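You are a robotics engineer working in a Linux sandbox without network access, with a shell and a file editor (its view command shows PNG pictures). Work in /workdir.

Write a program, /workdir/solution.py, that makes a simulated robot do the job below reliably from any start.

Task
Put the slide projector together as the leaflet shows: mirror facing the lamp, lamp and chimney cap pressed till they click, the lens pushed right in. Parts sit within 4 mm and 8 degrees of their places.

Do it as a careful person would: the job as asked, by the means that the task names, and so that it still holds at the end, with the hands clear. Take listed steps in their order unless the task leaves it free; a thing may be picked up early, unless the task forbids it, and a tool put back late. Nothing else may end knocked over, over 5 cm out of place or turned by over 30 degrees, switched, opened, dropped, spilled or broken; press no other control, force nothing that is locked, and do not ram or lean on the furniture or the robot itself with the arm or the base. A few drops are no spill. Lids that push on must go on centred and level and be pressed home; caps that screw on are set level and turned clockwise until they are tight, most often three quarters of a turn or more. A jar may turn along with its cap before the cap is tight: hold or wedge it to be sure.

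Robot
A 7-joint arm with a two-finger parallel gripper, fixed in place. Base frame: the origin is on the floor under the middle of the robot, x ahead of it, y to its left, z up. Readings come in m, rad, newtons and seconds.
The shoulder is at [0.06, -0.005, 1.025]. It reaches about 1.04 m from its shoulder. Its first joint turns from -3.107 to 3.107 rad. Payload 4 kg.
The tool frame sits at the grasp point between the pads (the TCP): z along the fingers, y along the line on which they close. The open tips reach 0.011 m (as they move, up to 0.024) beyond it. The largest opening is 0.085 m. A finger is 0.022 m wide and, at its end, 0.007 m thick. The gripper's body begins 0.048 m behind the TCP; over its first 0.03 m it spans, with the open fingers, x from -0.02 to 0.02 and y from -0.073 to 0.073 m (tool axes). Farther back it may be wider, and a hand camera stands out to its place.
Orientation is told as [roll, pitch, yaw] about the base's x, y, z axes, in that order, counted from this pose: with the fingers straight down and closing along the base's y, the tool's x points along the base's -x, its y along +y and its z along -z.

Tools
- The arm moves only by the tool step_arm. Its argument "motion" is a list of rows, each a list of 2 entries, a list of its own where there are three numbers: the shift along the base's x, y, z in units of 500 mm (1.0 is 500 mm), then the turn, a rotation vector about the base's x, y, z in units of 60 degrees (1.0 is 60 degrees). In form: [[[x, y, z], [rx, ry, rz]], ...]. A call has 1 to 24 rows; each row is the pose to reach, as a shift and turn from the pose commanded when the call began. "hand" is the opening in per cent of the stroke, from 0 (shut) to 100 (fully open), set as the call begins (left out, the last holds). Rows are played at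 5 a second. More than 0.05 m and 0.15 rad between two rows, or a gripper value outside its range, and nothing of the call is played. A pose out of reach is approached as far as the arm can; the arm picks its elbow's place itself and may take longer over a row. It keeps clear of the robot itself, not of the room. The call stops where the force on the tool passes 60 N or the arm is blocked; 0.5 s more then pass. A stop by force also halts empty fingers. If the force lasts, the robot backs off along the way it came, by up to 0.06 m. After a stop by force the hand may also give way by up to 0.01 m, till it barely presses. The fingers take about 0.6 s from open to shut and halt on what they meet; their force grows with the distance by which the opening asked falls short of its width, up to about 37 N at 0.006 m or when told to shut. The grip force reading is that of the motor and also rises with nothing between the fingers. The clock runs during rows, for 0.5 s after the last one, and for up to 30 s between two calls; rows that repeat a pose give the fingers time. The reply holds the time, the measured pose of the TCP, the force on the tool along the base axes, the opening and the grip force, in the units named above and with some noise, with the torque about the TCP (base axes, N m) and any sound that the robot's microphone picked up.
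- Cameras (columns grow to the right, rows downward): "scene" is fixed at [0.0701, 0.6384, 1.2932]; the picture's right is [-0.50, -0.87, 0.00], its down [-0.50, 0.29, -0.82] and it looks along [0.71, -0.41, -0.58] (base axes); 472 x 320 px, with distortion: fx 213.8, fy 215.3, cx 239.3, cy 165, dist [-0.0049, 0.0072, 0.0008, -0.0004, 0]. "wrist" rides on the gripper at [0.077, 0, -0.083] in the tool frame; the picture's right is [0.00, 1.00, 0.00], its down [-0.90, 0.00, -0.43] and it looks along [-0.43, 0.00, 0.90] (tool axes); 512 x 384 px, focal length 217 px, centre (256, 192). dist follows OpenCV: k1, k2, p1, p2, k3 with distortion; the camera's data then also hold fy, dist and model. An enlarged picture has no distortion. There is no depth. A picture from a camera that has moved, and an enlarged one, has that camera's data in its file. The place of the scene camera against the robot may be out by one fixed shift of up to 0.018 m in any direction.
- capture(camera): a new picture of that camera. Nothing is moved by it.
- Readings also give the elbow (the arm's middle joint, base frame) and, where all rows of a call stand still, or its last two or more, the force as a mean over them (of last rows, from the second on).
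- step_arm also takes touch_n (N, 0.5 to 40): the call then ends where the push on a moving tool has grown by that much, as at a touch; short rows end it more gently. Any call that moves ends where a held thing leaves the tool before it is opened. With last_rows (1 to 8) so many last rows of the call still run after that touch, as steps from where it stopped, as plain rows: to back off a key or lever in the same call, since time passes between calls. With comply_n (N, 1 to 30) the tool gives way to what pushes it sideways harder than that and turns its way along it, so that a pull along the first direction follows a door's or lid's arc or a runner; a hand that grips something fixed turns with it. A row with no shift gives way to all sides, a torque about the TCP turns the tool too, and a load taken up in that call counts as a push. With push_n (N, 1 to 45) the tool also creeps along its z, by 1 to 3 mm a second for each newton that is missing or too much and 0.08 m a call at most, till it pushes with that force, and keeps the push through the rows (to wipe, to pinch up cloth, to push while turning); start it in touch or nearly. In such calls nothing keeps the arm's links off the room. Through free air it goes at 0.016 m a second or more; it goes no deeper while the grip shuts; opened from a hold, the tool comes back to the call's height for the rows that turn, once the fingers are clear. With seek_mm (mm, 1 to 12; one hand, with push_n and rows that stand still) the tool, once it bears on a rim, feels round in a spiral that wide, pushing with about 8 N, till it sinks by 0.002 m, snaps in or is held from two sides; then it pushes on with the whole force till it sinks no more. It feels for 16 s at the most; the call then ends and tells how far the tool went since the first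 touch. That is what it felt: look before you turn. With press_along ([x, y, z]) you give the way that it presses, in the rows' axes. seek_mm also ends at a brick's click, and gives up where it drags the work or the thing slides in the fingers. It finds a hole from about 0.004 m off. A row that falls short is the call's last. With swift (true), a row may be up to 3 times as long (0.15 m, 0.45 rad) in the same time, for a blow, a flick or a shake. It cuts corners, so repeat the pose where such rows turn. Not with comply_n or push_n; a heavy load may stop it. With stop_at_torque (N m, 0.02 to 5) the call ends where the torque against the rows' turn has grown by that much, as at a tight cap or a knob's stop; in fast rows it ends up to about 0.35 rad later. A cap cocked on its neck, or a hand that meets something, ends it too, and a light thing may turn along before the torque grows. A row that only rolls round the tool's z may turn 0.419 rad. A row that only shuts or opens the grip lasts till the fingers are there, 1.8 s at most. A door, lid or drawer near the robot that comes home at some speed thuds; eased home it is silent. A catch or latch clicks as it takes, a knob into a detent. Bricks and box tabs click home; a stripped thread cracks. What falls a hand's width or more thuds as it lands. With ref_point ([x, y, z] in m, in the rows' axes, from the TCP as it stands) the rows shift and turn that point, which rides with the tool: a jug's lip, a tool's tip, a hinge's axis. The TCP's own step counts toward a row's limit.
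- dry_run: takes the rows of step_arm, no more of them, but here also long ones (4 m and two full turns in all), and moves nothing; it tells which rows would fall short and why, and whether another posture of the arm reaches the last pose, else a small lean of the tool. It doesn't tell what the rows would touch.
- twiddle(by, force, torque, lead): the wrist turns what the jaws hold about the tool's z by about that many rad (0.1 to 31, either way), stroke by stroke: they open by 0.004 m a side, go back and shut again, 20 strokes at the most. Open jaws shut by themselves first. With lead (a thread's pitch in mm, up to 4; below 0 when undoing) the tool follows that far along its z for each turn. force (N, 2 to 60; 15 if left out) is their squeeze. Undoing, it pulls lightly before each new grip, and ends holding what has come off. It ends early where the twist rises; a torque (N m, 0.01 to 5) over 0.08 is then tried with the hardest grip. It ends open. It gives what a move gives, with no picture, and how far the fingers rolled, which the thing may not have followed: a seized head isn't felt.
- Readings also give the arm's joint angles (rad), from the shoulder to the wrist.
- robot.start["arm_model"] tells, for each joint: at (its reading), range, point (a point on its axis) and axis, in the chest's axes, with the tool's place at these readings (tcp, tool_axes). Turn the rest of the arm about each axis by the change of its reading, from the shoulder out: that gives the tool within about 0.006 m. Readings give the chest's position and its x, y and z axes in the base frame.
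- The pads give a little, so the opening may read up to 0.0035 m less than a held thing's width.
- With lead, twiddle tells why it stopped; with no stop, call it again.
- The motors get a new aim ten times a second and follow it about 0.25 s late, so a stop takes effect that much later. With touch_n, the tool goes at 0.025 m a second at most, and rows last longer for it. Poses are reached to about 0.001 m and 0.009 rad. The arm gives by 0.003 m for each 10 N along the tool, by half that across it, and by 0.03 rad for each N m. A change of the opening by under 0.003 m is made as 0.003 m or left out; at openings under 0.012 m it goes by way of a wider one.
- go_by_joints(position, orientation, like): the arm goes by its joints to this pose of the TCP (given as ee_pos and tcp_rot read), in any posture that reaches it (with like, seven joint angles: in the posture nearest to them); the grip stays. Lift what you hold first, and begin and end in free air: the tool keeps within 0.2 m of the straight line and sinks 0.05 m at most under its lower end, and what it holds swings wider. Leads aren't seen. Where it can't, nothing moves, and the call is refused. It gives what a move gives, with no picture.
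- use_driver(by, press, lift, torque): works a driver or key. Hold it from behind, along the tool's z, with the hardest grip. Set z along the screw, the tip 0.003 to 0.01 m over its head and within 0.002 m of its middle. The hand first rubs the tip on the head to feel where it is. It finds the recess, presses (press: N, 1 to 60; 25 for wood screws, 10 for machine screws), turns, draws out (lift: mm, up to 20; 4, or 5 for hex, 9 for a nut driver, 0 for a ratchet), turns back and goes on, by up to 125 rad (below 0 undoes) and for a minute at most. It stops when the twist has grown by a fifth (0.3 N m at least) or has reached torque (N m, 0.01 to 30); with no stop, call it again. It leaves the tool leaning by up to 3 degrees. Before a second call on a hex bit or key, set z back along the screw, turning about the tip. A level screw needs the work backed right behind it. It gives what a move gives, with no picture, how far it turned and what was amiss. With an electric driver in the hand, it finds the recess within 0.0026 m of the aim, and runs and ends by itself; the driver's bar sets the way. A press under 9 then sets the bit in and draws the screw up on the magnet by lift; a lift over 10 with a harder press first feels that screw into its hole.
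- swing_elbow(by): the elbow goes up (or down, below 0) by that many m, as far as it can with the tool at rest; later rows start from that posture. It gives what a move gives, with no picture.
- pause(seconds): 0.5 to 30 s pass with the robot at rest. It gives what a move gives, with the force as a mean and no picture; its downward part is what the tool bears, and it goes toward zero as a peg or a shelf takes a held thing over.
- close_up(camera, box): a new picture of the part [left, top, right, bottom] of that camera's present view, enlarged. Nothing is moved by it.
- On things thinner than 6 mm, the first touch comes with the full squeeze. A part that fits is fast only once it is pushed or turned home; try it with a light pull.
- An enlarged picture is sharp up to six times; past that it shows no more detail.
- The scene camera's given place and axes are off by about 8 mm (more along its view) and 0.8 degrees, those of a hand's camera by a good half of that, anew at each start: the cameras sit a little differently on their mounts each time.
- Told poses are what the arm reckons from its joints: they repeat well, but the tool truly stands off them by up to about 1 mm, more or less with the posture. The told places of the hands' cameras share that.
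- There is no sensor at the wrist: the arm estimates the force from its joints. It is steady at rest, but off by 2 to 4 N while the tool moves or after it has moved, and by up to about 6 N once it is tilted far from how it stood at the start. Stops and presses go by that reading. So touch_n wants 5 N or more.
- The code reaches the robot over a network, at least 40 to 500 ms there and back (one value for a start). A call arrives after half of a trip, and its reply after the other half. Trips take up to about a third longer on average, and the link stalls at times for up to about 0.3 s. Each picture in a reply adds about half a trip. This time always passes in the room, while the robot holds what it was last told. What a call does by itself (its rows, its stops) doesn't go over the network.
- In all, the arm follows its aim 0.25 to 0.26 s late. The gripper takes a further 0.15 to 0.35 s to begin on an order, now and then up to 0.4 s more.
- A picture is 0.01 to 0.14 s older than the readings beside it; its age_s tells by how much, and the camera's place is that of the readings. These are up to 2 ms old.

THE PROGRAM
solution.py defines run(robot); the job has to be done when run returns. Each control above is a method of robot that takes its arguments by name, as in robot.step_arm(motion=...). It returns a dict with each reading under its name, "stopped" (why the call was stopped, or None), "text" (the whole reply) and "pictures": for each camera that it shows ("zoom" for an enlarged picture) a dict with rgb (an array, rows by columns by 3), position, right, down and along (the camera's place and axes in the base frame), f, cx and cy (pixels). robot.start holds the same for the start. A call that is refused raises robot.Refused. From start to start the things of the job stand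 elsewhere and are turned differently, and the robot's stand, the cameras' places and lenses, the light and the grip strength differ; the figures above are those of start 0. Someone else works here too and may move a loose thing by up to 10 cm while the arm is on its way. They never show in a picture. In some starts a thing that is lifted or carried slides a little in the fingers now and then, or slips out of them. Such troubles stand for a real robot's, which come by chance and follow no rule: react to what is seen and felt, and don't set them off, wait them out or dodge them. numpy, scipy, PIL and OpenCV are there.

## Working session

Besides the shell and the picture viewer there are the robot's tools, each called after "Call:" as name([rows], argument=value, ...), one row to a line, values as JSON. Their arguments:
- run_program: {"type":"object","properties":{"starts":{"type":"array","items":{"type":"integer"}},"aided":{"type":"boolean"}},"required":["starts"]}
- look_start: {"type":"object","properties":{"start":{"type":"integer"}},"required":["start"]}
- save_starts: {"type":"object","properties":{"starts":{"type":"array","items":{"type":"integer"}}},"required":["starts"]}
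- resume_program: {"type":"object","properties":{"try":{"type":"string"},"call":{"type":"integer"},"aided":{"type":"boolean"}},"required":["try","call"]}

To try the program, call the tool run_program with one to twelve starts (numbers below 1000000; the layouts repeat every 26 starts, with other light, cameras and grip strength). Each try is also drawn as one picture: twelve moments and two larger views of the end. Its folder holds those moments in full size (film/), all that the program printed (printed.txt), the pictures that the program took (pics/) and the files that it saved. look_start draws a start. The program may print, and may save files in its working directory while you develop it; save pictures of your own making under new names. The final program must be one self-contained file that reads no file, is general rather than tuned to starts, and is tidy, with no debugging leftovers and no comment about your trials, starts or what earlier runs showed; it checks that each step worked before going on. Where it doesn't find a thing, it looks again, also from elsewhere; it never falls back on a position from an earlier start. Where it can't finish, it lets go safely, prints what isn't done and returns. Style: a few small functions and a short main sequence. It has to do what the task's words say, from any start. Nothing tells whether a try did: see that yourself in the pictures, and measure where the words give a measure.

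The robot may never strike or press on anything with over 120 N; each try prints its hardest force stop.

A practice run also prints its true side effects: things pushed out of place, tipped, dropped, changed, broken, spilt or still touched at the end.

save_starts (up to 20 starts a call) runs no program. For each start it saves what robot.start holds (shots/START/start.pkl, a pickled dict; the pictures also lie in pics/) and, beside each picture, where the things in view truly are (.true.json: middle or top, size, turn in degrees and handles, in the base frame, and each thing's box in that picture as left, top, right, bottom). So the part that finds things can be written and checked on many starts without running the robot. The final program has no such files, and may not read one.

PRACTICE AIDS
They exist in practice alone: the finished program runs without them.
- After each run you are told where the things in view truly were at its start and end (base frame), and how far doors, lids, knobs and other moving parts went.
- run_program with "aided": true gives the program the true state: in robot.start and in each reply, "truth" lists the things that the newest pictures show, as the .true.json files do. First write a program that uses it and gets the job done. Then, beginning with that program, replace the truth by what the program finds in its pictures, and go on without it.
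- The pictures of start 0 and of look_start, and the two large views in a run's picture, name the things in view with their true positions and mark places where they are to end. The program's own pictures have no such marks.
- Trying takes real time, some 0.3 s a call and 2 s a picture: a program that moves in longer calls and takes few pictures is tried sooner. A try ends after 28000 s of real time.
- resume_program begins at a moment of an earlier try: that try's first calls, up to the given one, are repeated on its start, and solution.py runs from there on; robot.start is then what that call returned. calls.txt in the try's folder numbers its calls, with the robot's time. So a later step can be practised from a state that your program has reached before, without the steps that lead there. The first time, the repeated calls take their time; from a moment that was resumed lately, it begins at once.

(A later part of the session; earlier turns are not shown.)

Call:
run_program(starts=[12,13,4,2,0,14], aided=true)

```text
start 12: the program ran to its end; ended at 235 s after 90 calls; force stops 0; side effects: none; picture: runs/025_start12/film.png
truly, at the start (base frame, m): projector base middle [0.57, -0.029, 0.782], turned -56.0 degrees; lamp mirror middle [0.482, 0.277, 0.779], turned -86.0 degrees; condenser lens middle [0.48, 0.315, 0.779], turned -86.0 degrees; heat filter middle [0.487, 0.201, 0.779], turned -86.0 degrees; condenser lens middle [0.484, 0.239, 0.779], turned -86.0 degrees; lamp hood middle [0.722, 0.288, 0.785], turned 125.0 degrees; slide carrier middle [0.516, -0.248, 0.773], turned -107.0 degrees; mountain slide middle [0.513, -0.294, 0.769], turned -107.0 degrees; mountain slide middle [0.502, -0.331, 0.769], turned -107.0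 degrees; projection lens middle [0.484, -0.385, 0.781], turned -107.0 degrees; projector lamp middle [0.587, 0.318, 0.753], turned 13.0 degrees; chimney cap middle [0.684, -0.234, 0.751], turned 123.0 degrees; slide block middle [0.504, -0.322, 0.754], turned -107.0 degrees
truly, at the end (base frame, m): projector base middle [0.57, -0.029, 0.782], turned -56.0 degrees; lamp mirror middle [0.482, 0.277, 0.779], turned -86.0 degrees; condenser lens middle [0.48, 0.315, 0.779], turned -86.0 degrees; heat filter middle [0.487, 0.201, 0.779], turned -86.0 degrees; condenser lens middle [0.484, 0.239, 0.779], turned -86.0 degrees; lamp hood middle [0.722, 0.288, 0.785], turned 125.0 degrees; slide carrier middle [0.516, -0.248, 0.773], turned -107.0 degrees; mountain slide middle [0.513, -0.294, 0.769], turned -107.0 degrees; mountain slide middle [0.502, -0.331, 0.769], turned -107.0 degrees; projection lens middle [0.484, -0.385, 0.781], turned -107.0 degrees; projector lamp middle [0.553, 0.032, 0.78], turned -79.0 degrees; chimney cap middle [0.684, -0.234, 0.751], turned 123.0 degrees; optics block middle [0.484, 0.243, 0.75], turned -86.0 degrees
Trouble: the lamp is not where it was
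Trouble: the lamp is not where it was
Trouble: the arm stopped: stopped in row 4: the held thing left the tool; the commanded pose is now the measured one
Trouble: the lamp is not where it was
CRASH  try: _run(Spy(robot))
         ~~~~^^^^^^^^^^^^
  File "solution.py", line 1385, in run
    builder.persist(builder.install, part)
    ~~~~~~~~~~~~~~~^^^^^^^^^^^^^^^^^^^^^^^
  File "solution.py", line 1378, in persist
    raise Trouble("it failed too often")
<run_path>.Trouble: it failed too often

start 13: the program ran to its end; ended at 471 s after 221 calls; force stops 0; side effects: sp carrier is still touched; picture: runs/025_start13/film.png
truly, at the start (base frame, m): projector base middle [0.585, 0.061, 0.782], turned -92.0 degrees; lamp mirror middle [0.462, 0.38, 0.779], turned -88.0 degrees; condenser lens middle [0.461, 0.418, 0.779], turned -88.0 degrees; heat filter middle [0.465, 0.304, 0.779], turned -88.0 degrees; condenser lens middle [0.464, 0.342, 0.779], turned -88.0 degrees; lamp hood middle [0.763, 0.326, 0.785], turned -112.0 degrees; slide carrier middle [0.507, -0.249, 0.773], turned -84.0 degrees; mountain slide middle [0.523, -0.293, 0.769], turned -84.0 degrees; mountain slide middle [0.527, -0.331, 0.769], turned -84.0 degrees; projection lens middle [0.533, -0.388, 0.781], turned -84.0 degrees; projector lamp middle [0.617, 0.228, 0.753], turned -83.0 degrees; chimney cap middle [0.51, -0.132, 0.751], turned 87.0 degrees; optics block middle [0.463, 0.346, 0.75], turned -88.0 degrees
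truly, at the end (base frame, m): projector base middle [0.585, 0.061, 0.782], turned -92.0 degrees; condenser lens middle [0.584, 0.035, 0.784], turned -92.0 degrees; lamp hood middle [0.586, 0.098, 0.809], turned -92.0 degrees; slide carrier middle [0.556, -0.004, 0.783], turned -91.0 degrees; mountain slide middle [0.523, -0.292, 0.769], turned -84.0 degrees; mountain slide middle [0.527, -0.33, 0.769], turned -84.0 degrees; projection lens middle [0.533, -0.388, 0.781], turned -84.0 degrees; chimney cap middle [0.587, 0.128, 0.858], turned 7.0 degrees; projector leaflet middle [0.864, -0.02, 0.873], turned -91.0 degrees; slide block middle [0.526, -0.322, 0.754], turned -84.0 degrees; optics block middle [0.463, 0.346, 0.75], turned -88.0 degrees
Trouble: the arm stopped: stopped in row 3: the held thing left the tool; the commanded pose is now the measured one
Trouble: the fingers cannot get at the slide carrier
Trouble: the arm stopped: stopped in row 4: the force on the tool changed by as much as was asked; the commanded pose now lies on the row's line, as far along as the tool got
Trouble: the arm stopped: stopped in row 4: the force on the tool changed by as much as was asked; the commanded pose now lies on the row's line, as far along as the tool got
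CRASH  try: _run(Spy(robot))
         ~~~~^^^^^^^^^^^^
  File "solution.py", line 1385, in run
    builder.persist(builder.install, part)
    ~~~~~~~~~~~~~~~^^^^^^^^^^^^^^^^^^^^^^^
  File "solution.py", line 1378, in persist
    raise Trouble("it failed too often")
<run_path>.Trouble: it failed too often

start 4: the program ran to its end; ended at 536 s after 240 calls; force stops 0; side effects: none; picture: runs/025_start4/film.png
truly, at the start (base frame, m): projector base middle [0.529, 0.025, 0.782], turned 150.0 degrees; lamp mirror middle [0.513, 0.425, 0.779], turned -124.0 degrees; condenser lens middle [0.534, 0.457, 0.779], turned -124.0 degrees; heat filter middle [0.47, 0.362, 0.779], turned -124.0 degrees; condenser lens middle [0.492, 0.394, 0.779], turned -124.0 degrees; lamp hood middle [0.646, 0.315, 0.785], turned 86.0 degrees; slide carrier middle [0.536, -0.204, 0.773], turned -119.0 degrees; mountain slide middle [0.523, -0.25, 0.769], turned -119.0 degrees; mountain slide middle [0.505, -0.283, 0.769], turned -119.0 degrees; projection lens middle [0.477, -0.333, 0.781], turned -119.0 degrees; projector lamp middle [0.488, 0.226, 0.752], turned 112.0 degrees; chimney cap middle [0.726, -0.047, 0.751], turned 163.0 degrees; slide block middle [0.509, -0.275, 0.754], turned -119.0 degrees
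truly, at the end (base frame, m): projector base middle [0.529, 0.025, 0.782], turned 150.0 degrees; heat filter middle [0.532, 0.024, 0.784], turned 150.0 degrees; condenser lens middle [0.506, 0.038, 0.784], turned 150.0 degrees; lamp hood middle [0.561, 0.006, 0.809], turned 150.0 degrees; slide carrier middle [0.488, 0.085, 0.777], turned 149.0 degrees; mountain slide middle [0.473, 0.059, 0.794], turned 149.0 degrees; mountain slide middle [0.504, 0.112, 0.794], turned 149.0 degrees; projection lens middle [0.43, 0.083, 0.793], turned 150.0 degrees; chimney cap middle [0.586, -0.009, 0.858], turned -22.0 degrees; optics block middle [0.494, 0.397, 0.75], turned -124.0 degrees
Trouble: the chimney cap does not sit right

start 2: the program ran to its end; ended at 482 s after 244 calls; force stops 0; side effects: none; picture: runs/025_start2/film.png
truly, at the start (base frame, m): projector base middle [0.68, 0.089, 0.782], turned 26.0 degrees; lamp mirror middle [0.54, 0.372, 0.779], turned -90.0 degrees; condenser lens middle [0.54, 0.41, 0.779], turned -90.0 degrees; heat filter middle [0.54, 0.296, 0.779], turned -90.0 degrees; condenser lens middle [0.54, 0.334, 0.779], turned -90.0 degrees; lamp hood middle [0.749, 0.468, 0.785], turned 93.0 degrees; slide carrier middle [0.599, -0.152, 0.773], turned -54.0 degrees; mountain slide middle [0.635, -0.182, 0.769], turned -54.0 degrees; mountain slide middle [0.658, -0.213, 0.769], turned -54.0 degrees; projection lens middle [0.692, -0.259, 0.781], turned -54.0 degrees; projector lamp middle [0.759, 0.279, 0.753], turned 167.0 degrees; chimney cap middle [0.895, -0.138, 0.751], turned 85.0 degrees; optics block middle [0.54, 0.338, 0.75], turned -90.0 degrees
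truly, at the end (base frame, m): projector base middle [0.68, 0.089, 0.782], turned 26.0 degrees; lamp hood middle [0.646, 0.073, 0.809], turned 26.0 degrees; slide carrier middle [0.753, 0.091, 0.777], turned 26.0 degrees; mountain slide middle [0.739, 0.119, 0.794], turned 26.0 degrees; mountain slide middle [0.767, 0.064, 0.794], turned 26.0 degrees; projection lens middle [0.782, 0.139, 0.793], turned 26.0 degrees; chimney cap middle [0.62, 0.06, 0.858], turned 178.0 degrees; optics block middle [0.54, 0.338, 0.75], turned -90.0 degrees

start 0: the program ran to its end; ended at 293 s after 153 calls; force stops 0; side effects: none; picture: runs/025_start0/film.png
truly, at the start (base frame, m): projector base middle [0.645, 0.064, 0.782], turned -18.0 degrees; lamp mirror middle [0.624, 0.392, 0.779], turned -90.0 degrees; condenser lens middle [0.624, 0.43, 0.779], turned -90.0 degrees; heat filter middle [0.624, 0.316, 0.779], turned -90.0 degrees; condenser lens middle [0.624, 0.354, 0.779], turned -90.0 degrees; lamp hood middle [0.824, 0.419, 0.785], turned -66.0 degrees; slide carrier middle [0.633, -0.1, 0.773], turned -112.0 degrees; mountain slide middle [0.625, -0.147, 0.769], turned -112.0 degrees; mountain slide middle [0.611, -0.182, 0.769], turned -112.0 degrees; projection lens middle [0.589, -0.235, 0.781], turned -112.0 degrees; projector lamp middle [0.506, 0.29, 0.753], turned 167.0 degrees; chimney cap middle [0.776, -0.181, 0.751], turned 47.0 degrees; slide block middle [0.614, -0.174, 0.754], turned -112.0 degrees
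truly, at the end (base frame, m): projector base middle [0.645, 0.064, 0.782], turned -18.0 degrees; lamp mirror middle [0.55, 0.095, 0.784], turned -18.0 degrees; condenser lens middle [0.617, 0.073, 0.784], turned -17.0 degrees; heat filter middle [0.645, 0.063, 0.784], turned -18.0 degrees; condenser lens middle [0.67, 0.056, 0.784], turned -18.0 degrees; lamp hood middle [0.824, 0.419, 0.785], turned -66.0 degrees; slide carrier middle [0.633, -0.1, 0.773], turned -112.0 degrees; mountain slide middle [0.625, -0.147, 0.769], turned -112.0 degrees; mountain slide middle [0.611, -0.182, 0.769], turned -112.0 degrees; projection lens middle [0.589, -0.235, 0.781], turned -112.0 degrees; projector lamp middle [0.582, 0.084, 0.784], turned 128.0 degrees; chimney cap middle [0.776, -0.181, 0.751], turned 47.0 degrees; optics block middle [0.624, 0.358, 0.75], turned -90.0 degrees
Trouble: the heat filter does not sit right
Trouble: the heat filter does not sit right
Trouble: the heat filter does not sit right
Trouble: the heat filter does not sit right
CRASH  try: _run(Spy(robot))
         ~~~~^^^^^^^^^^^^
  File "solution.py", line 1385, in run
    builder.persist(builder.install, part)
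    ~~~~~~~~~~~~~~~^^^^^^^^^^^^^^^^^^^^^^^
  File "solution.py", line 1378, in persist
    raise Trouble("it failed too often")
<run_path>.Trouble: it failed too often

start 14: the program ran to its end; ended at 490 s after 248 calls; force stops 0; side effects: none; picture: runs/025_start14/film.png
truly, at the start (base frame, m): projector base middle [0.566, 0.15, 0.782], turned -33.0 degrees; lamp mirror middle [0.536, 0.445, 0.779], turned -98.0 degrees; condenser lens middle [0.541, 0.483, 0.779], turned -98.0 degrees; heat filter middle [0.526, 0.37, 0.779], turned -98.0 degrees; condenser lens middle [0.531, 0.407, 0.779], turned -98.0 degrees; lamp hood middle [0.785, 0.461, 0.785], turned -77.0 degrees; slide carrier middle [0.565, -0.186, 0.773], turned -104.0 degrees; mountain slide middle [0.564, -0.232, 0.769], turned -104.0 degrees; mountain slide middle [0.555, -0.269, 0.769], turned -104.0 degrees; projection lens middle [0.541, -0.325, 0.781], turned -104.0 degrees; projector lamp middle [0.422, 0.351, 0.753], turned -134.0 degrees; chimney cap middle [0.506, -0.017, 0.751], turned 97.0 degrees; slide block middle [0.557, -0.261, 0.754], turned -104.0 degrees
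truly, at the end (base frame, m): projector base middle [0.566, 0.15, 0.782], turned -33.0 degrees; heat filter middle [0.565, 0.152, 0.784], turned -33.0 degrees; condenser lens middle [0.589, 0.136, 0.783], turned -33.0 degrees; lamp hood middle [0.535, 0.17, 0.809], turned -33.0 degrees; slide carrier middle [0.605, 0.089, 0.777], turned -33.0 degrees; mountain slide middle [0.623, 0.115, 0.794], turned -33.0 degrees; mountain slide middle [0.589, 0.063, 0.794], turned -33.0 degrees; projection lens middle [0.662, 0.088, 0.793], turned -33.0 degrees; chimney cap middle [0.51, 0.187, 0.858], turned 40.0 degrees
```

```bash
cd /workdir; python3 cl.py 025 | cut -c1-260
```

```text
##### 025_start0
 |survey f:leaf+44 f:base+48 68 60 68 f:base+52 f:slidbloc+42 f:optibloc+45 f:hood+53 f:lamp+41 f:chimcap+58
lamp: |pick 65 66 64 66 61 |put 74 63 64 74 75(3,1°)<slid[1.5,1.2,0.5]err[-2.5,-0.9,2.0]> 74(3,1°)<slid[1.1,0.9,0.5]err[-2.0,-0.6,1.7]> 72 |ins t7!@826. p10s5!@811.3 p10@810.9 p20*snap@809.4 =[ 1.6 -3.4 2.3] |inspect 68 71 OK[ 1.3 -2.9 2.6]c
mirror: |pick 66 64 66 77 70 80 |put 69 67 66 69 69 69 59 |ins t7!@824.1 =[ 1.2 -0.3 0.6] |inspect 49 64 OK[0.6 0.1 0.4]
rear conden: |pick 57 71 57 52 56 62 |put 64 69 53 64 58 57 57 |ins t7@827.2 =[ 0.5 -1. 0.2] |inspect 56 68 OK[0.2 0.6 0.9]
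front conde: |pick 64 64 63 61 67 70 |put 66 58 65 66 66 64 49 |ins t7@823.9 =[ 1.2 -0.6 0.4] |inspect 45 58 OK[ 0.5 -0.3 0.5]
heat filter: |pick 59 74 59 69 60 68 |put 62 61 66 62 66 67<slid[0.3,2.4,-0.4]err[0.2,-1.6,0.4]> 50 |ins t7!@837.7 p10s5@825. p10@824.8 p20@823.3 =[ 3.5 -0.8 0.4] |inspect 43 60
   !! TROUBLE the heat filter does not sit right
    |recover |survey f:base+43 f:slidbloc+42 f:optibloc+46 f:hood+55 f:chimcap+57
heat filter: |inspect 59 59
   !! TROUBLE the heat filter does not sit right
    |recover |survey f:base+41 f:slidbloc+42 f:optibloc+46 f:hood+54 f:chimcap+57
heat filter: |inspect 62 66
   !! TROUBLE the heat filter does not sit right
    |recover |survey f:base+42 f:slidbloc+42 f:optibloc+31 f:hood+56 f:chimcap+59
heat filter: |inspect 61 65
   !! TROUBLE the heat filter does not sit right
   
   !! TROUBLE it failed too often
   
end 359s real, cpu 55
##### 025_start12
 |survey f:leaf+39 f:base+26 65 71 64 f:base+37 f:slidbloc+27 f:optibloc+24 f:hood+40 f:lamp+16 f:chimcap+37
lamp: |pick 46 22(2,3°) 54 22 17(3,0°)
   !! TROUBLE the lamp is not where it was
    |recover |survey f:base+38 f:slidbloc+26 f:optibloc+23 f:lamp+18 f:hood+40 f:chimcap+38
lamp: |pick 46 21(3,2°) 53 23 14
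   !! TROUBLE the lamp is not where it was
    |recover |survey f:base+38 f:slidbloc+29 f:optibloc+24 f:lamp+18 f:hood+40 f:chimcap+37
lamp: |pick 44 21 52 23 20(4,2°) |put 52 43 56 51 20<slid[-2.0,-0.5,1.2]err[2.4,0.5,-1.6]> 24<slid[-1.7,-0.4,1.0]err[2.1,0.3,0.3]> 61 |ins t7!@816.2 p10s5@812.4 p10@812.3 p20@812.1 p30@811.6 =[ 4.7 10.4 1.8] |inspect 35 44(9,2°) |press hand=0@830.9 !@888.9
   !! TROUBLE the arm stopped: stopped in row 4: the held thing left the tool; the commanded pose is now the measured one
    |recover |survey f:base+31 f:slidbloc+27 f:optibloc+24 f:hood+40 f:chimcap+38
lamp: |inspect 41 07
   !! TROUBLE the lamp is not where it was
   
   !! TROUBLE it failed too often
   
end 249s real, cpu 35
##### 025_start13
 |survey f:leaf+32 f:base+41 77 77 67 f:base+43 f:leaf+44 f:slidbloc+31 f:optibloc+34 f:hood+43 f:lamp+35 f:chimcap+45
lamp: |pick 57 60 53 53 59 |put 66 53 62(3,0°) 66 52 54 55 |ins t7@803.2 p10@803.1 p20*snap@801.9 =[ 0.4 -1.1 0.3] |inspect 54 62 OK[ 0.3 -1.4 0.3]c
mirror: |pick 60 60 65 62 74 |put 70 59 64 70 73<slid[-0.3,0.3,-1.4]err[-1.0,-0.1,1.9]> 69 64 |ins t7@823.5 =[ 0.4 -0.6 0.2] |inspect 56 68 OK[ 0.4 -0.6 0.4]
rear conden: |pick 55 55 57 61 63 |put 72 72 61 54 62 |ins t7@824.5 =[ 1.2 -0.2 0.7] |inspect 56 53 OK[ 0.7 -0.8 1.3]
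front conde: |pick 53 53 58 59 59 |put 62 62 64<slid[-1.3,0.7,-1.2]err[-0.5,-0.5,2.1]> 55 59 |ins t7@824.3 =[ 0.4 -0.7 0.3] |inspect 55 52 OK[ 0.3 -0.4 0.7]
heat filter: |pick 58 58 56 57 57 |put 62 62 54 61 54 |ins t7!@830.2 p10@830.1 p20@824.6 p30@818.6 =[ 1. -5.7 0.1] |inspect 49 65(6,1°) OK[0.6 0.4 0.8]
hood: |pick 44 44 43 |put 51 80 61(3,2°) 59 |ins t7!@858.5 p10@858.5 p20@858.3 =[0.4 0.3 0.3] |inspect 43 47 OK[ 0.5 -0.1 0.3]
chimney cap: |pick 48 55 58 58 73 |put 80 64 80 80 67 72 72 80 |ins t7!@873.5 p10@873.4 p20@873. p30*snap@871.8 =[ 0.4 -1.3 0.2] |inspect 68 74 73 OK[ 0.5 -0.5 0.2]c
slide carri: |pick #156!
   !! TROUBLE the arm stopped: stopped in row 3: the held thing left the tool; the commanded pose is now the measured one
    |recover |survey f:base+38 f:leaf+42 f:slidbloc+31 f:optibloc+28
slide carri: |pick 57 47 46 59 42 61 |put 62 57 49 62 58(3,2°) 54 53 |ins t7!@834.5 p10s5!@823.7 p10@823.6 p20@823.5 p30@822.2 =[0.3 1.3 3. ] |inspect 46 44 |press
   !! TROUBLE the fingers cannot get at the slide carrier
    |recover |survey f:base+31 f:leaf+44 f:slidbloc+32 f:optibloc+29
slide carri: |inspect 48 49(3,4°) |press hand=0@1125.6 t14!@841.7
   !! TROUBLE the arm stopped: stopped in row 4: the force on the tool changed by as much as was asked; the commanded pose now lies on the row's line, as far along as the tool got
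    |recover |survey f:base+30 f:leaf+42 f:slidbloc+31 f:optibloc+28
slide carri: |inspect 51 48 |press hand=0@1126. t14!@841.7
   !! TROUBLE the arm stopped: stopped in row 4: the force on the tool changed by as much as was asked; the commanded pose now lies on the row's line, as far along as the tool got
   
   !! TROUBLE it failed too often
   
end 537s real, cpu 69
##### 025_start14
 |survey f:leaf+56 f:base+41 71 69 78 f:base+50 f:leaf+59 f:slidbloc+36 f:optibloc+39 f:hood+45 f:lamp+41 f:chimcap+54
lamp: PLAN> |pick 68 67 58 58 55 |put 57 69 71 61 64 |ins t7@769.7 =[277.8 -31.2 90.2] |pick 62 65(7,0°) 65 62 |put 79 65 66 79 72(3,0°)<slid[-2.3,-1.4,0.5]err[-0.4,1.7,1.4]> 71 64 |ins t7@808.3 p10@808. p20*snap@807. =[ 0.2 -1. 0.6] |inspect 57 71 OK[ 0.2 -1.
mirror: |pick 63 84 64 73 54 58 |put 73 68 64 74 73 69 65 |ins t7@824. p10@823.8 =[0.2 0.2 0.4] |inspect 65 70 OK[0.8 1. 0.5]
rear conden: |pick 64 76 64 64 63 68 |put 74 64 69 68 74 66 42<slid[-1.4,-1.1,4.7]err[0.3,1.4,-2.1]> 62 |ins t7!@828.4 p10@828.3 p20@828.3 p30@828.2 =[1.9 1.6 0.2] |inspect 56 54 OK[ 0.5 -0.4 0.4]
front conde: |pick 59 59 59 63 54 61 |put 65 61 73 64 65 62 62 66 |ins t7@824.5 =[ 0.8 -0.1 0.2] |inspect 65 68 OK[0.4 0.5 0.3]
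heat filter: |pick 62 58 58 71 55 65 |put 64 59 84 68 69 64 69 68 58 |ins t7!@835.5 p10@832.7 p20@824.5 p30@824.4 =[1.2 0.2 0.7] |inspect 58 68 OK[1.1 0.5 0.8]
hood: |pick 55 55 48 |put 62 65 62 56 57 |ins t7@859.5 p10@859.4 =[0.4 0.2 0.2] |inspect 53 51 OK[ 0.4 -0.1 0.3]
chimney cap: |pick 54 79 80 82 |put 62 68 62 63 72 80<slid[-2.3,-0.6,0.2]err[1.8,1.1,0.2]> 62 72 |ins t7!@874.4 p10@873.8 p20*snap@872.7 =[0.6 0.1 0.5] |inspect 56 70 79 OK[0.6 0. 0.4]c
slide carri: |pick 58 55 55 63 42 71 |put 58 58 74<slid[-2.5,0.4,-0.3]err[1.2,0.5,1.0]> 71 49 |ins t7!@837.5 p10s5!@823.4 p10@823.4 p20@823.3 p30@823.3 =[2. 0.4 0.9] |inspect 39 64 OK[ 1.6 -0.8 1.1]
first slide: |pick 56 59 59 61 56 60 |put 62 67 62 61 50 46 59 63 |ins t7!@833.9 p10@833.8 =[1.1 0.3 0.5] |inspect 52 59 76 OK[1.1 0.5 0.5]
second slid: |pick 51 64 64 70 62 69 |put 65 59 65 62 41 50 53 69 |ins t7@833.4 =[ 0.7 -0.3 0.5] |inspect 57 65 57 OK[ 0.7 -0.1 0.7]
lens: |pick 63 63 52 57 63 |put 63 74 63 64 67 36 |ins t7@806.7 t10@806.7 =[ 0.7 -0.2 0.5] |inspect 51 64 OK[1.2 0.6 0.8]
end 602s real, cpu 81
##### 025_start2
 |survey f:leaf+40 f:base+43 60 59 61 f:base+49 f:slidbloc+40 f:optibloc+36 f:hood+47 f:lamp+38 f:chimcap+55
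lamp: PLAN> |pick 53 48 59 72 59 58 |put 61 61 62(4,5°) 65(3,5°) |ins t7@768.2 =[139.4 -31.9 90.1] |pick 61 61 63 61 62 |put 66 59 67 66 64(3,1°) 65 60 |ins t7@806.7 p10@806.5 p20*snap@805.5 =[ 0.4 -1.7 0.7] |inspect 55 63 OK[ 0.3 -2.8 0.5]c
mirror: |pick 61 51 61 69 63 79 |put 64 63 60 64 66 63 55 |ins t7@823.8 =[ 0.3 -0.9 0.4] |inspect 49 66 OK[ 0.6 -0.8 0.8]
rear conden: |pick 58 60 58 64 58 67 |put 66 61 64 65 68 61 51 |ins t7@824.7 =[ 0.2 -0.5 0.2] |inspect 45 55 OK[ 0.5 -0.9 1.3]
front conde: |pick 57 57 57 53 61 63 |put 56 60 67 56 65 61 47 |ins t7@823.9 =[ 0.1 -0.8 0.5] |inspect 43 53 OK[ 0.3 -0.9 0.7]
heat filter: |pick 61 64 61 66 61 64 |put 59 62 61 59 66 67 45 |ins t7@826.8 p10@824.4 =[ 0.7 -0.4 0.1] |inspect 42 66 OK[ 0.5 -1.1 0.3]
hood: |pick 38 50 50 54 |put 70 64 66 70 53 50 |ins t7@859. p10@858.8 p20@858.7 =[0.3 0.5 0.4] |inspect 53 54 OK[0.1 0.5 0.5]
chimney cap: |pick 72 80 |put 62 60 62 77 78 83 68 73 |ins t7!@876.5 p10@876.3 p20*snap@874.8 =[ 0.6 -0.7 0.2] |inspect 66 76 83 OK[ 0.6 -0.2 0.2]c
slide carri: |pick 46 53 73 53 76 47 72 |put 52 63 52 61 63 39 |ins t7@822.8 =[ 0.3 -0.4 0.3] |inspect 35 62 OK[0.6 0.3 0.3]
first slide: |pick 40 52 52 73 55 71 |put 60 65 60 63 41 48<slid[-0.7,0.3,-0.5]err[2.0,-0.3,-1.1]> 50 60 |ins t7@833.3 p10@833.3 =[1.5 1.5 0.3] |inspect 47 57 62 OK[1.4 2.1 0.7]
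second slid: |pick 38 48 48 58 51 79 |put 56 63 56 61 66 73 35 57 |ins t7!@833.4 =[0.6 0.1 0.3] |inspect 42 55 61 OK[0.5 1.9 0.2]
lens: |pick 41 41 40 54 60 |put 57 61 39 |ins t7@812.3 t10@812.4 =[ 0.6 -0.2 0.4] |inspect 46 58 OK[0.8 0.2 1.1]
end 576s real, cpu 83
##### 025_start4
 |survey f:leaf+29 f:base+30 68 72 73 f:base+38 f:slidbloc+28 f:optibloc+30 f:hood+41 f:lamp+35 f:chimcap+48
lamp: |pick 52 64 58 58 63 |put 52 69 55 59 64 |ins t7@801.8 p10@801.7 p20@801.3 p30*snap@800.2 =[ 0.4 -0.2 1.5] |inspect 45 55 OK[ 0.2 -0.2 0.6]c
mirror: |pick 52 48 52 65 51 63 |put 63 55 62 66 63 79 72 49 |ins t7@823.5 =[ 0.4 -0.7 0.4] |inspect 45 61 OK[ 0.4 -0.3 0.4]
rear conden: |pick 51 54 51 64 46 62 |put 61 59 67 82 61 59 59 59 |ins t7@824. =[ 0.3 -0.6 0.2] |inspect 53 55 OK[ 0.4 -1. 0.4]
front conde: |pick 51 57 51 64 55 69 |put 62 62 65 81 62 57 54<slid[-0.7,0.3,-0.4]err[-0.4,-0.5,1.9]> 59 |ins t7@824.8 =[ 0.7 -1. 0.3] |inspect 55 53 OK[ 0.6 -0.8 0.5]
heat filter: |pick 49 71 49 69 50 67 |put 61 67 81 62 60 60 57 |ins t7@825.8 p10@823.8 =[ 1.1 -0.6 0.2] |inspect 48 64 OK[ 0.9 -0.6 1.1]
hood: |pick 45 60 43 43 39 |put 54 46 58 54 47 44 60 |ins t7!@859.6 =[ 0.5 -0.8 0.2] |inspect 40 56 OK[1.1 0.5 0.8]
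chimney cap: |pick 46 59 58 81 |put 53 54 53 57 67 70 56 63 |ins t7!@879.1 p10s5@875. p10@874.5 p20*snap@873.2 =[ 3.4 -0.4 0.7] |inspect 38 55 77
   !! TROUBLE the chimney cap does not sit right
    |recover |survey f:base+32 f:slidbloc+33 f:optibloc+32
chimney cap: |inspect 51 47 60 OK[2.4 1.2 1.4]c
slide carri: |pick 46 53 53 58 45 57 |put 60 76 60 60 59 44 |ins t7!@822.8 p10@822.8 p20@822.8 p30@822.7 =[0.6 0.3 0.3] |inspect 57 67 OK[0.5 0.3 0.1]
first slide: |pick 48 58 58 68 69 74 |put 54 41 54 54 43 50 41 63 |ins t7!@834.8 p10@834.5 =[1. 1.7 0.5] |inspect 46 59 60 OK[0.7 1.9 0.5]
second slid: |pick 49 56 56 70 63 76 |put 57 50 57 51 60 71 51 58 |ins t7!@834.1 p10@833.8 =[0.7 1.4 0.5] |inspect 48 54 61 OK[0.5 1.7 0.7]
lens: |pick 53 53 46 60 58 |put 49 65 50 60 65 58 |ins t7@807.5 t10@807.5 =[0.2 0.2 0.3] |inspect 43 58 OK[0.2 0. 1.1]
end 618s real, cpu 84
```

```bash
cd /workdir; wc -l src/*.py; cat mk.sh; cat src/a_geom.py src/b_models.py
```

```text
  213 src/a_geom.py
   75 src/b_models.py
  280 src/c_vision.py
  111 src/d_arm.py
  104 src/e_kit.py
  127 src/f_scene.py
  137 src/g_plan.py
  339 src/h_steps.py
 1386 total
cat src/[a-h]_*.py "$@" > solution.py; python3 -m py_compile solution.py
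"""Assembles the slide projector, guided by the wrist camera.

Lengths are in mm, angles in rad, and poses are 4 x 4 matrices in the robot's base frame.
"""
from collections import namedtuple
from copy import copy
from dataclasses import dataclass, replace
from functools import lru_cache
from itertools import product
from types import SimpleNamespace

import cv2
import numpy as np
from numpy.linalg import inv, norm
from scipy.ndimage import map_coordinates
from scipy.spatial import ConvexHull
from scipy.spatial.transform import Rotation

X, Y, Z = np.eye(3)
DEG = np.pi / 180
RANDOM = np.random.default_rng(0)


class Trouble(Exception):
    """A step did not go as it should."""


# ---------------------------------------------------------------- geometry

def pose(shift=(0, 0, 0), turn=(0, 0, 0)):
    """The pose with this shift and this rotation (a rotation vector or a matrix)."""
    T = np.eye(4)
    T[:3, 3] = shift
    T[:3, :3] = Rotation.from_rotvec(turn).as_matrix() if np.ndim(turn) == 1 else turn
    return T


def turned(axis, degrees):
    return pose(turn=axis * degrees * DEG)


def apply(T, points):
    return np.asarray(points) @ T[:3, :3].T + T[:3, 3]


def apply_all(poses, points):
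    return np.asarray(points) @ poses[:, :3, :3].transpose(0, 2, 1) + poses[:, None, :3, 3]


def nudge(T, change):
    """T, shifted by change[:3] and turned about its own origin by change[3:]."""
    return pose(T[:3, 3] + change[:3], Rotation.from_rotvec(change[3:]).as_matrix() @ T[:3, :3])


def change(A, B):
    """The nudge that takes A to B."""
    return np.r_[B[:3, 3] - A[:3, 3], Rotation.from_matrix(B[:3, :3] @ A[:3, :3].T).as_rotvec()]


def spread(shift, degrees, frame=np.eye(4), lever=np.zeros(3)):
    """How far a pose may be out, along and about a frame's axes, as columns of nudges.

    The lever leads from the point about which it turns to its origin.
    """
    sizes, R = np.r_[np.broadcast_to(shift, 3), np.broadcast_to(degrees, 3) * DEG], frame[:3, :3]
    return np.block([[R, np.cross(R.T, lever).T], [0 * R, R]]) * sizes


def scatter(T, freedom, count):
    """T and so many poses round it."""
    nudges = np.vstack([np.zeros(6), RANDOM.normal(size=(count, 6)) @ freedom.T])
    poses = np.repeat(T[None], count + 1, 0)
    poses[:, :3, 3] += nudges[:, :3]
    poses[:, :3, :3] = Rotation.from_rotvec(nudges[:, 3:]).as_matrix() @ T[:3, :3]
    return poses


def unit(v):
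    return v / np.maximum(norm(v, axis=-1, keepdims=True), 1e-9)


def span(size, middle=0):
    return middle - size / 2, middle + size / 2


# The ranges of log(red / green), log(blue / green) and log(green), relative to the table top.
COLOURS = np.array([
    ((-0.05, 0.08), (-0.25, 0.12), (-0.5, 0.5)),
    ((-0.24, -0.08), (0.12, 0.45), (-1.4, -0.25)),
    ((-0.05, 0.2), (-0.1, 0.45), (-4, -0.9)),
    ((-0.08, 0.08), (0.16, 0.4), (-0.45, 1)),
    ((-0.08, 0.08), (0.12, 0.4), (-0.8, 1)),
    ((0.05, 0.6), (-1.5, -0.25), (-1.4, 0.5)),
    ((-1.5, -0.24), (-0.5, 0.1), (-1.5, 0.3)),
    ((0.45, 3), (-0.4, 0.5), (-2.5, 0)),
    ((0.11, 0.35), (-0.3, 0.15), (-1, 0.2)),
    ((-9, 9), (-9, 9), (-9, 9))])
BARE, SLATE, BLACK, WHITE, STEEL, GOLD, GREEN, RED, WOOD, ANY = range(len(COLOURS))

# A convex solid. Each row of its edges holds a point, the edge's direction there, the normals
# of the two faces that meet in it, and its kind: a box's edge, a rim, or a round side's contour.
Solid = namedtuple("Solid", "colour corners planes edges")
EDGE, RIM, CONTOUR = range(3)


def edge_rows(points, along, normal_a, normal_b, kind):
    vectors = np.broadcast_arrays(points, along, normal_a, normal_b)
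    return np.column_stack([*vectors, np.full(len(points), kind)])


def line(a, b, normal_a, normal_b, kind=RIM):
    a, b = np.array([a, b], float)
    length = norm(b - a)
    steps = np.linspace(0.8, length - 0.8, max(5, int(length / 2.5)))[:, None]
    return edge_rows(a + steps * unit(b - a), unit(b - a), normal_a, normal_b, kind)


def circle(count, phase=0):
    angles = (np.arange(count) + phase) * 2 * np.pi / count
    return np.column_stack([np.cos(angles), np.sin(angles), np.zeros(count)])


def box(colour, *limits):
    limits, axes, edges = np.sort(np.array(limits, float)), np.eye(3), []
    for k, a, b in product(range(3), (0, 1), (0, 1)):
        i, j = (k + 1) % 3, (k + 2) % 3
        ends = limits[i, a] * axes[i] + limits[j, b] * axes[j] + np.outer(limits[k], axes[k])
        edges.append(line(*ends, (2 * a - 1) * axes[i], (2 * b - 1) * axes[j], EDGE))
    planes = np.column_stack([np.vstack([axes, -axes]), np.r_[-limits[:, 1], limits[:, 0]]])
    return Solid(colour, np.array(list(product(*limits))), planes, np.vstack(edges))


def lathe(colour, *profile, x=0):
    """The solid that a profile of (radius, z) sweeps round an upright axis at this x."""
    profile, out = np.array(profile, float), circle(48)
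    slopes = unit(np.diff(profile, axis=0))
    normals = np.vstack([(0, -1), slopes[:, ::-1] * (1, -1), (0, 1)])

    def swept(v, ring=out):
        return v[0] * ring + v[1] * Z

    edges = [edge_rows(x * X + swept(p), np.cross(Z, out), swept(a), swept(b), RIM if a @ b < 0.64 else CONTOUR)
             for p, a, b in zip(profile, normals, normals[1:])]
    planes = [(0, 0, -1, profile[0, 1]), (0, 0, 1, -profile[-1, 1])]
    for p, q, slope, normal in zip(profile, profile[1:], slopes, normals[1:]):
        sides = [swept(normal, circle(48, phase)) for phase in (-0.5, 0.5)]
        for point in np.linspace(p, q, 2 * max(1, int(norm(q - p) / 2)) + 1)[1::2]:
            edges.append(edge_rows(x * X + swept(point), swept(slope), *sides, CONTOUR))
        facing, touching = swept(normal, circle(12)), x * X + swept(p, 0.966 * circle(12))
        planes.extend(np.column_stack([facing, -np.sum(facing * touching, 1)]))
    corners = np.vstack([x * X + swept(p) for p in profile])
    return Solid(colour, corners, np.array(planes), np.vstack(edges))


def slot(x, y, z):
    """The rim of an oblong opening in a top face."""
    corners = [(x[0], y[0], z), (x[1], y[0], z), (x[1], y[1], z), (x[0], y[1], z)]
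    return np.vstack([line(corners[i - 1], corners[i], Z, Z) for i in range(4)])


def bore(middle, radius, normal):
    """The rim of a round opening."""
    out = circle(48)[:, :2] @ [np.roll(normal, 1), np.cross(normal, np.roll(normal, 1))]
    return edge_rows(middle + radius * out, np.cross(normal, out), normal, normal, RIM)


def placed_edges(T, edges):
    vectors = (edges[:, 3:12].reshape(-1, 3) @ T[:3, :3].T).reshape(-1, 9)
    return np.column_stack([apply(T, edges[:, :3]), vectors, edges[:, 12]])


def placed(T, solid):
    return Solid(solid.colour, apply(T, solid.corners), solid.planes @ inv(T), placed_edges(T, solid.edges))


class Shape:
    """A body made of convex solids, with the edges that a camera can see on it."""

    def __init__(self, *solids, rims=()):
        self.solids, self.rims = solids, list(rims)
        self.corners = np.vstack([solid.corners for solid in solids])
        self.low, self.high = self.corners.min(0), self.corners.max(0)
        self.middle = (self.low + self.high) / 2
        edges = np.vstack([solid.edges for solid in solids] + list(rims))
        points, a, b, kind = edges[:, :3], edges[:, 6:9], edges[:, 9:12], edges[:, 12]
        bare = np.min([self.distance(points + 0.2 * d) for d in (a + b, a - b, b - a)], 0) > 0
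        self.edges = edges[bare | (kind != EDGE)]
        self.colours = np.array([solid.colour for solid in solids])[self.distances(self.edges[:, :3]).argmin(0)]
        self.cloud = self.edges[np.unique(self.edges[:, :3] // 6, axis=0, return_index=True)[1], :3]

    def distances(self, points):
        """How far the points lie outside each solid (below 0: inside)."""
        return np.array([(points @ solid.planes[:, :3].T + solid.planes[:, 3]).max(1) for solid in self.solids])

    def distance(self, points):
        return self.distances(points).min(0)

    def hides(self, eye, points):
        """Which of the points the body hides from the eye."""
        hidden, sight = np.zeros(len(points), bool), self.middle - eye
        near = norm(np.cross(unit(points - eye), sight), axis=1) < norm(self.high - self.middle)
        for solid in self.solids if near.any() else ():
            rate = (points - eye) @ solid.planes[:, :3].T + 1e-9
            crossing = -(solid.planes @ np.append(eye, 1) + 0.1) / rate
            enters = np.where(rate < 0, crossing, 0).max(1, initial=0)
            hidden |= enters < np.where(rate > 0, crossing, 1).min(1, initial=1)
        return hidden


def joined(bodies):
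    """One shape made of several bodies, each a shape and its pose."""
    return Shape(*[placed(T, solid) for shape, T in bodies for solid in shape.solids],
                 rims=[placed_edges(T, rim) for shape, T in bodies for rim in shape.rims])


# ---------------------------------------------------------------- the kit and the gripper

TABLE = 740.0
DECK = 23.2  # the top of the projector's base


def plate(colour, sides=(-1, 1)):
    """A frame with a round glass that shows on these sides."""
    return Shape(box(colour, span(7.7), span(49.3), (0, 70.3)),
                 rims=[bore((side * 3.85, 0, 45.9), 20.1, side * X) for side in sides])


MIRROR, CONDENSER, FILTER = plate(BLACK, [1]), plate(GOLD), plate(GREEN)
BASE = Shape(
    box(SLATE, span(250), span(103.8), (2, DECK)),
    box(SLATE, (85.4, 124.7), span(51.2), (DECK, 83)),
    *[box(STEEL, (-112, 39), span(5.7, y), (DECK, 29)) for y in (-33.7, 33.7)],
    rims=[*[slot(span(8.9, x), span(50.9), DECK) for x in (-100, -30, -2, 26)],
          slot(span(13.1, 66), span(51.2), DECK), bore((-66, 0, DECK), 11.3, Z),
          bore((85.4, 0, 53.3), 16.7, -X), bore((124.7, 0, 53.3), 16.9, X)])
HOOD = Shape(box(SLATE, span(158.3), span(79.7), (0, 69.3)),
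             lathe(SLATE, (20.1, 69.3), (20.1, 89.4), x=-29.6),
             rims=[bore((-29.6, 0, 89.4), 17, Z), bore((79.2, 0, 29.8), 19.8, X)])
CARRIER = Shape(box(RED, span(11.9), span(50, 31), (0, 16)),
                box(RED, span(11.9), span(125.2), (16, 28.6)),
                *[box(RED, span(11.9), y, (28.6, 57.4)) for y in ((-62.6, -50.1), span(24), (50.1, 62.6))])
LAMP = Shape(lathe(STEEL, (9.5, 0), (11, 1.5), (11, 20)),
             lathe(WHITE, (11.3, 20), (12.5, 23), (12.5, 60)),
             lathe(BLACK, (12.5, 60), (11.8, 65.5), (4.9, 71)))
CAP = Shape(lathe(BLACK, (16, 0), (16, 7.5)), lathe(BLACK, (23.9, 7.5), (23.9, 18.4), (16, 23)))
LENS = Shape(lathe(STEEL, (14.2, 0), (16, 2), (16, 38.2)), lathe(BLACK, (19.7, 38.2), (19.7, 57.3)))
SLIDE = Shape(box(WHITE, span(3), span(49.6), (0, 49.5)))
OPTICS_BLOCK = Shape(box(WOOD, span(199.2), span(79.7), (0, 19.6)), rims=[bore((77.8, 0, 19.6), 11.4, Z)])
SLIDE_BLOCK = Shape(box(WOOD, span(199.9), span(110.1), (0, 19.4)))
LEAFLET = Shape(placed(turned(Y, 26.5), box(WHITE, (0, 3), span(421), (0, 297))))

DOWN = pose(turn=np.diag([-1.0, 1.0, -1.0]))  # the tool with its fingers straight down
FULL_OPENING = 85.3


def tip_depth(opening):
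    """How far the fingertips reach beyond the TCP."""
    return np.sqrt(57.5 ** 2 - (opening / 2 - 5.7) ** 2) - 33


def pad_marks():
    """The pale sides of the two open pads, by which the camera finds its place on the hand."""
    tip, half = tip_depth(FULL_OPENING), FULL_OPENING / 2
    sides = [box(ANY, (10.9, 11), (k * (half + 1.45), k * (half + 6.6)), (tip - 36.9, tip - 3)) for k in (-1, 1)]
    return Shape(*sides, rims=[line((-10.8, y, tip - 36), (-10.8, y, tip - 3), X, X) for y in (-half, half)])


@lru_cache(maxsize=None)
def gripper(opening):
    """The fingers and the palm, in the tool frame."""
    tip, half = tip_depth(opening), opening / 2
    fingers = [(11, 0, 7, 0, 37.5), (11, 7, 13, 7, 38), (13.5, 2, 20, 38, 45), (13.5, 2, 33, 45, 60)]
    solids = [box(BLACK, span(2 * x), (side * (half + y0), side * (half + y1)), (tip - z0, tip - z1))
              for x, y0, y1, z0, z1 in fingers for side in (-1, 1)]
    link, spread_by = box(BLACK, span(39), span(14), (0, 64)), np.arcsin((half - 5.7) / 57.5)
    links = [placed(pose((0, side * 12.7, -78), -side * spread_by * X), link) for side in (-1, 1)]
    return Shape(*solids, *links, box(BLACK, span(39), span(150), (-48, -90)))


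@lru_cache(maxsize=None)
def hand(opening):
    """The gripper, and the wrist and the camera with room to spare, in the tool frame."""
    return Shape(*gripper(opening).solids,
                 lathe(BLACK, (53, -370), (51, -125), (46, -84)),
                 box(BLACK, (-62, -37), span(44), (-72, -140)),
                 box(BLACK, (40, 75), span(30), (-100, -135)),
                 box(BLACK, (40, 96), span(100), (-128, -200)),
                 placed(pose((77, 0, -83)) @ turned(Y, -25.5), box(BLACK, span(40), span(40), (3, -44))))
```

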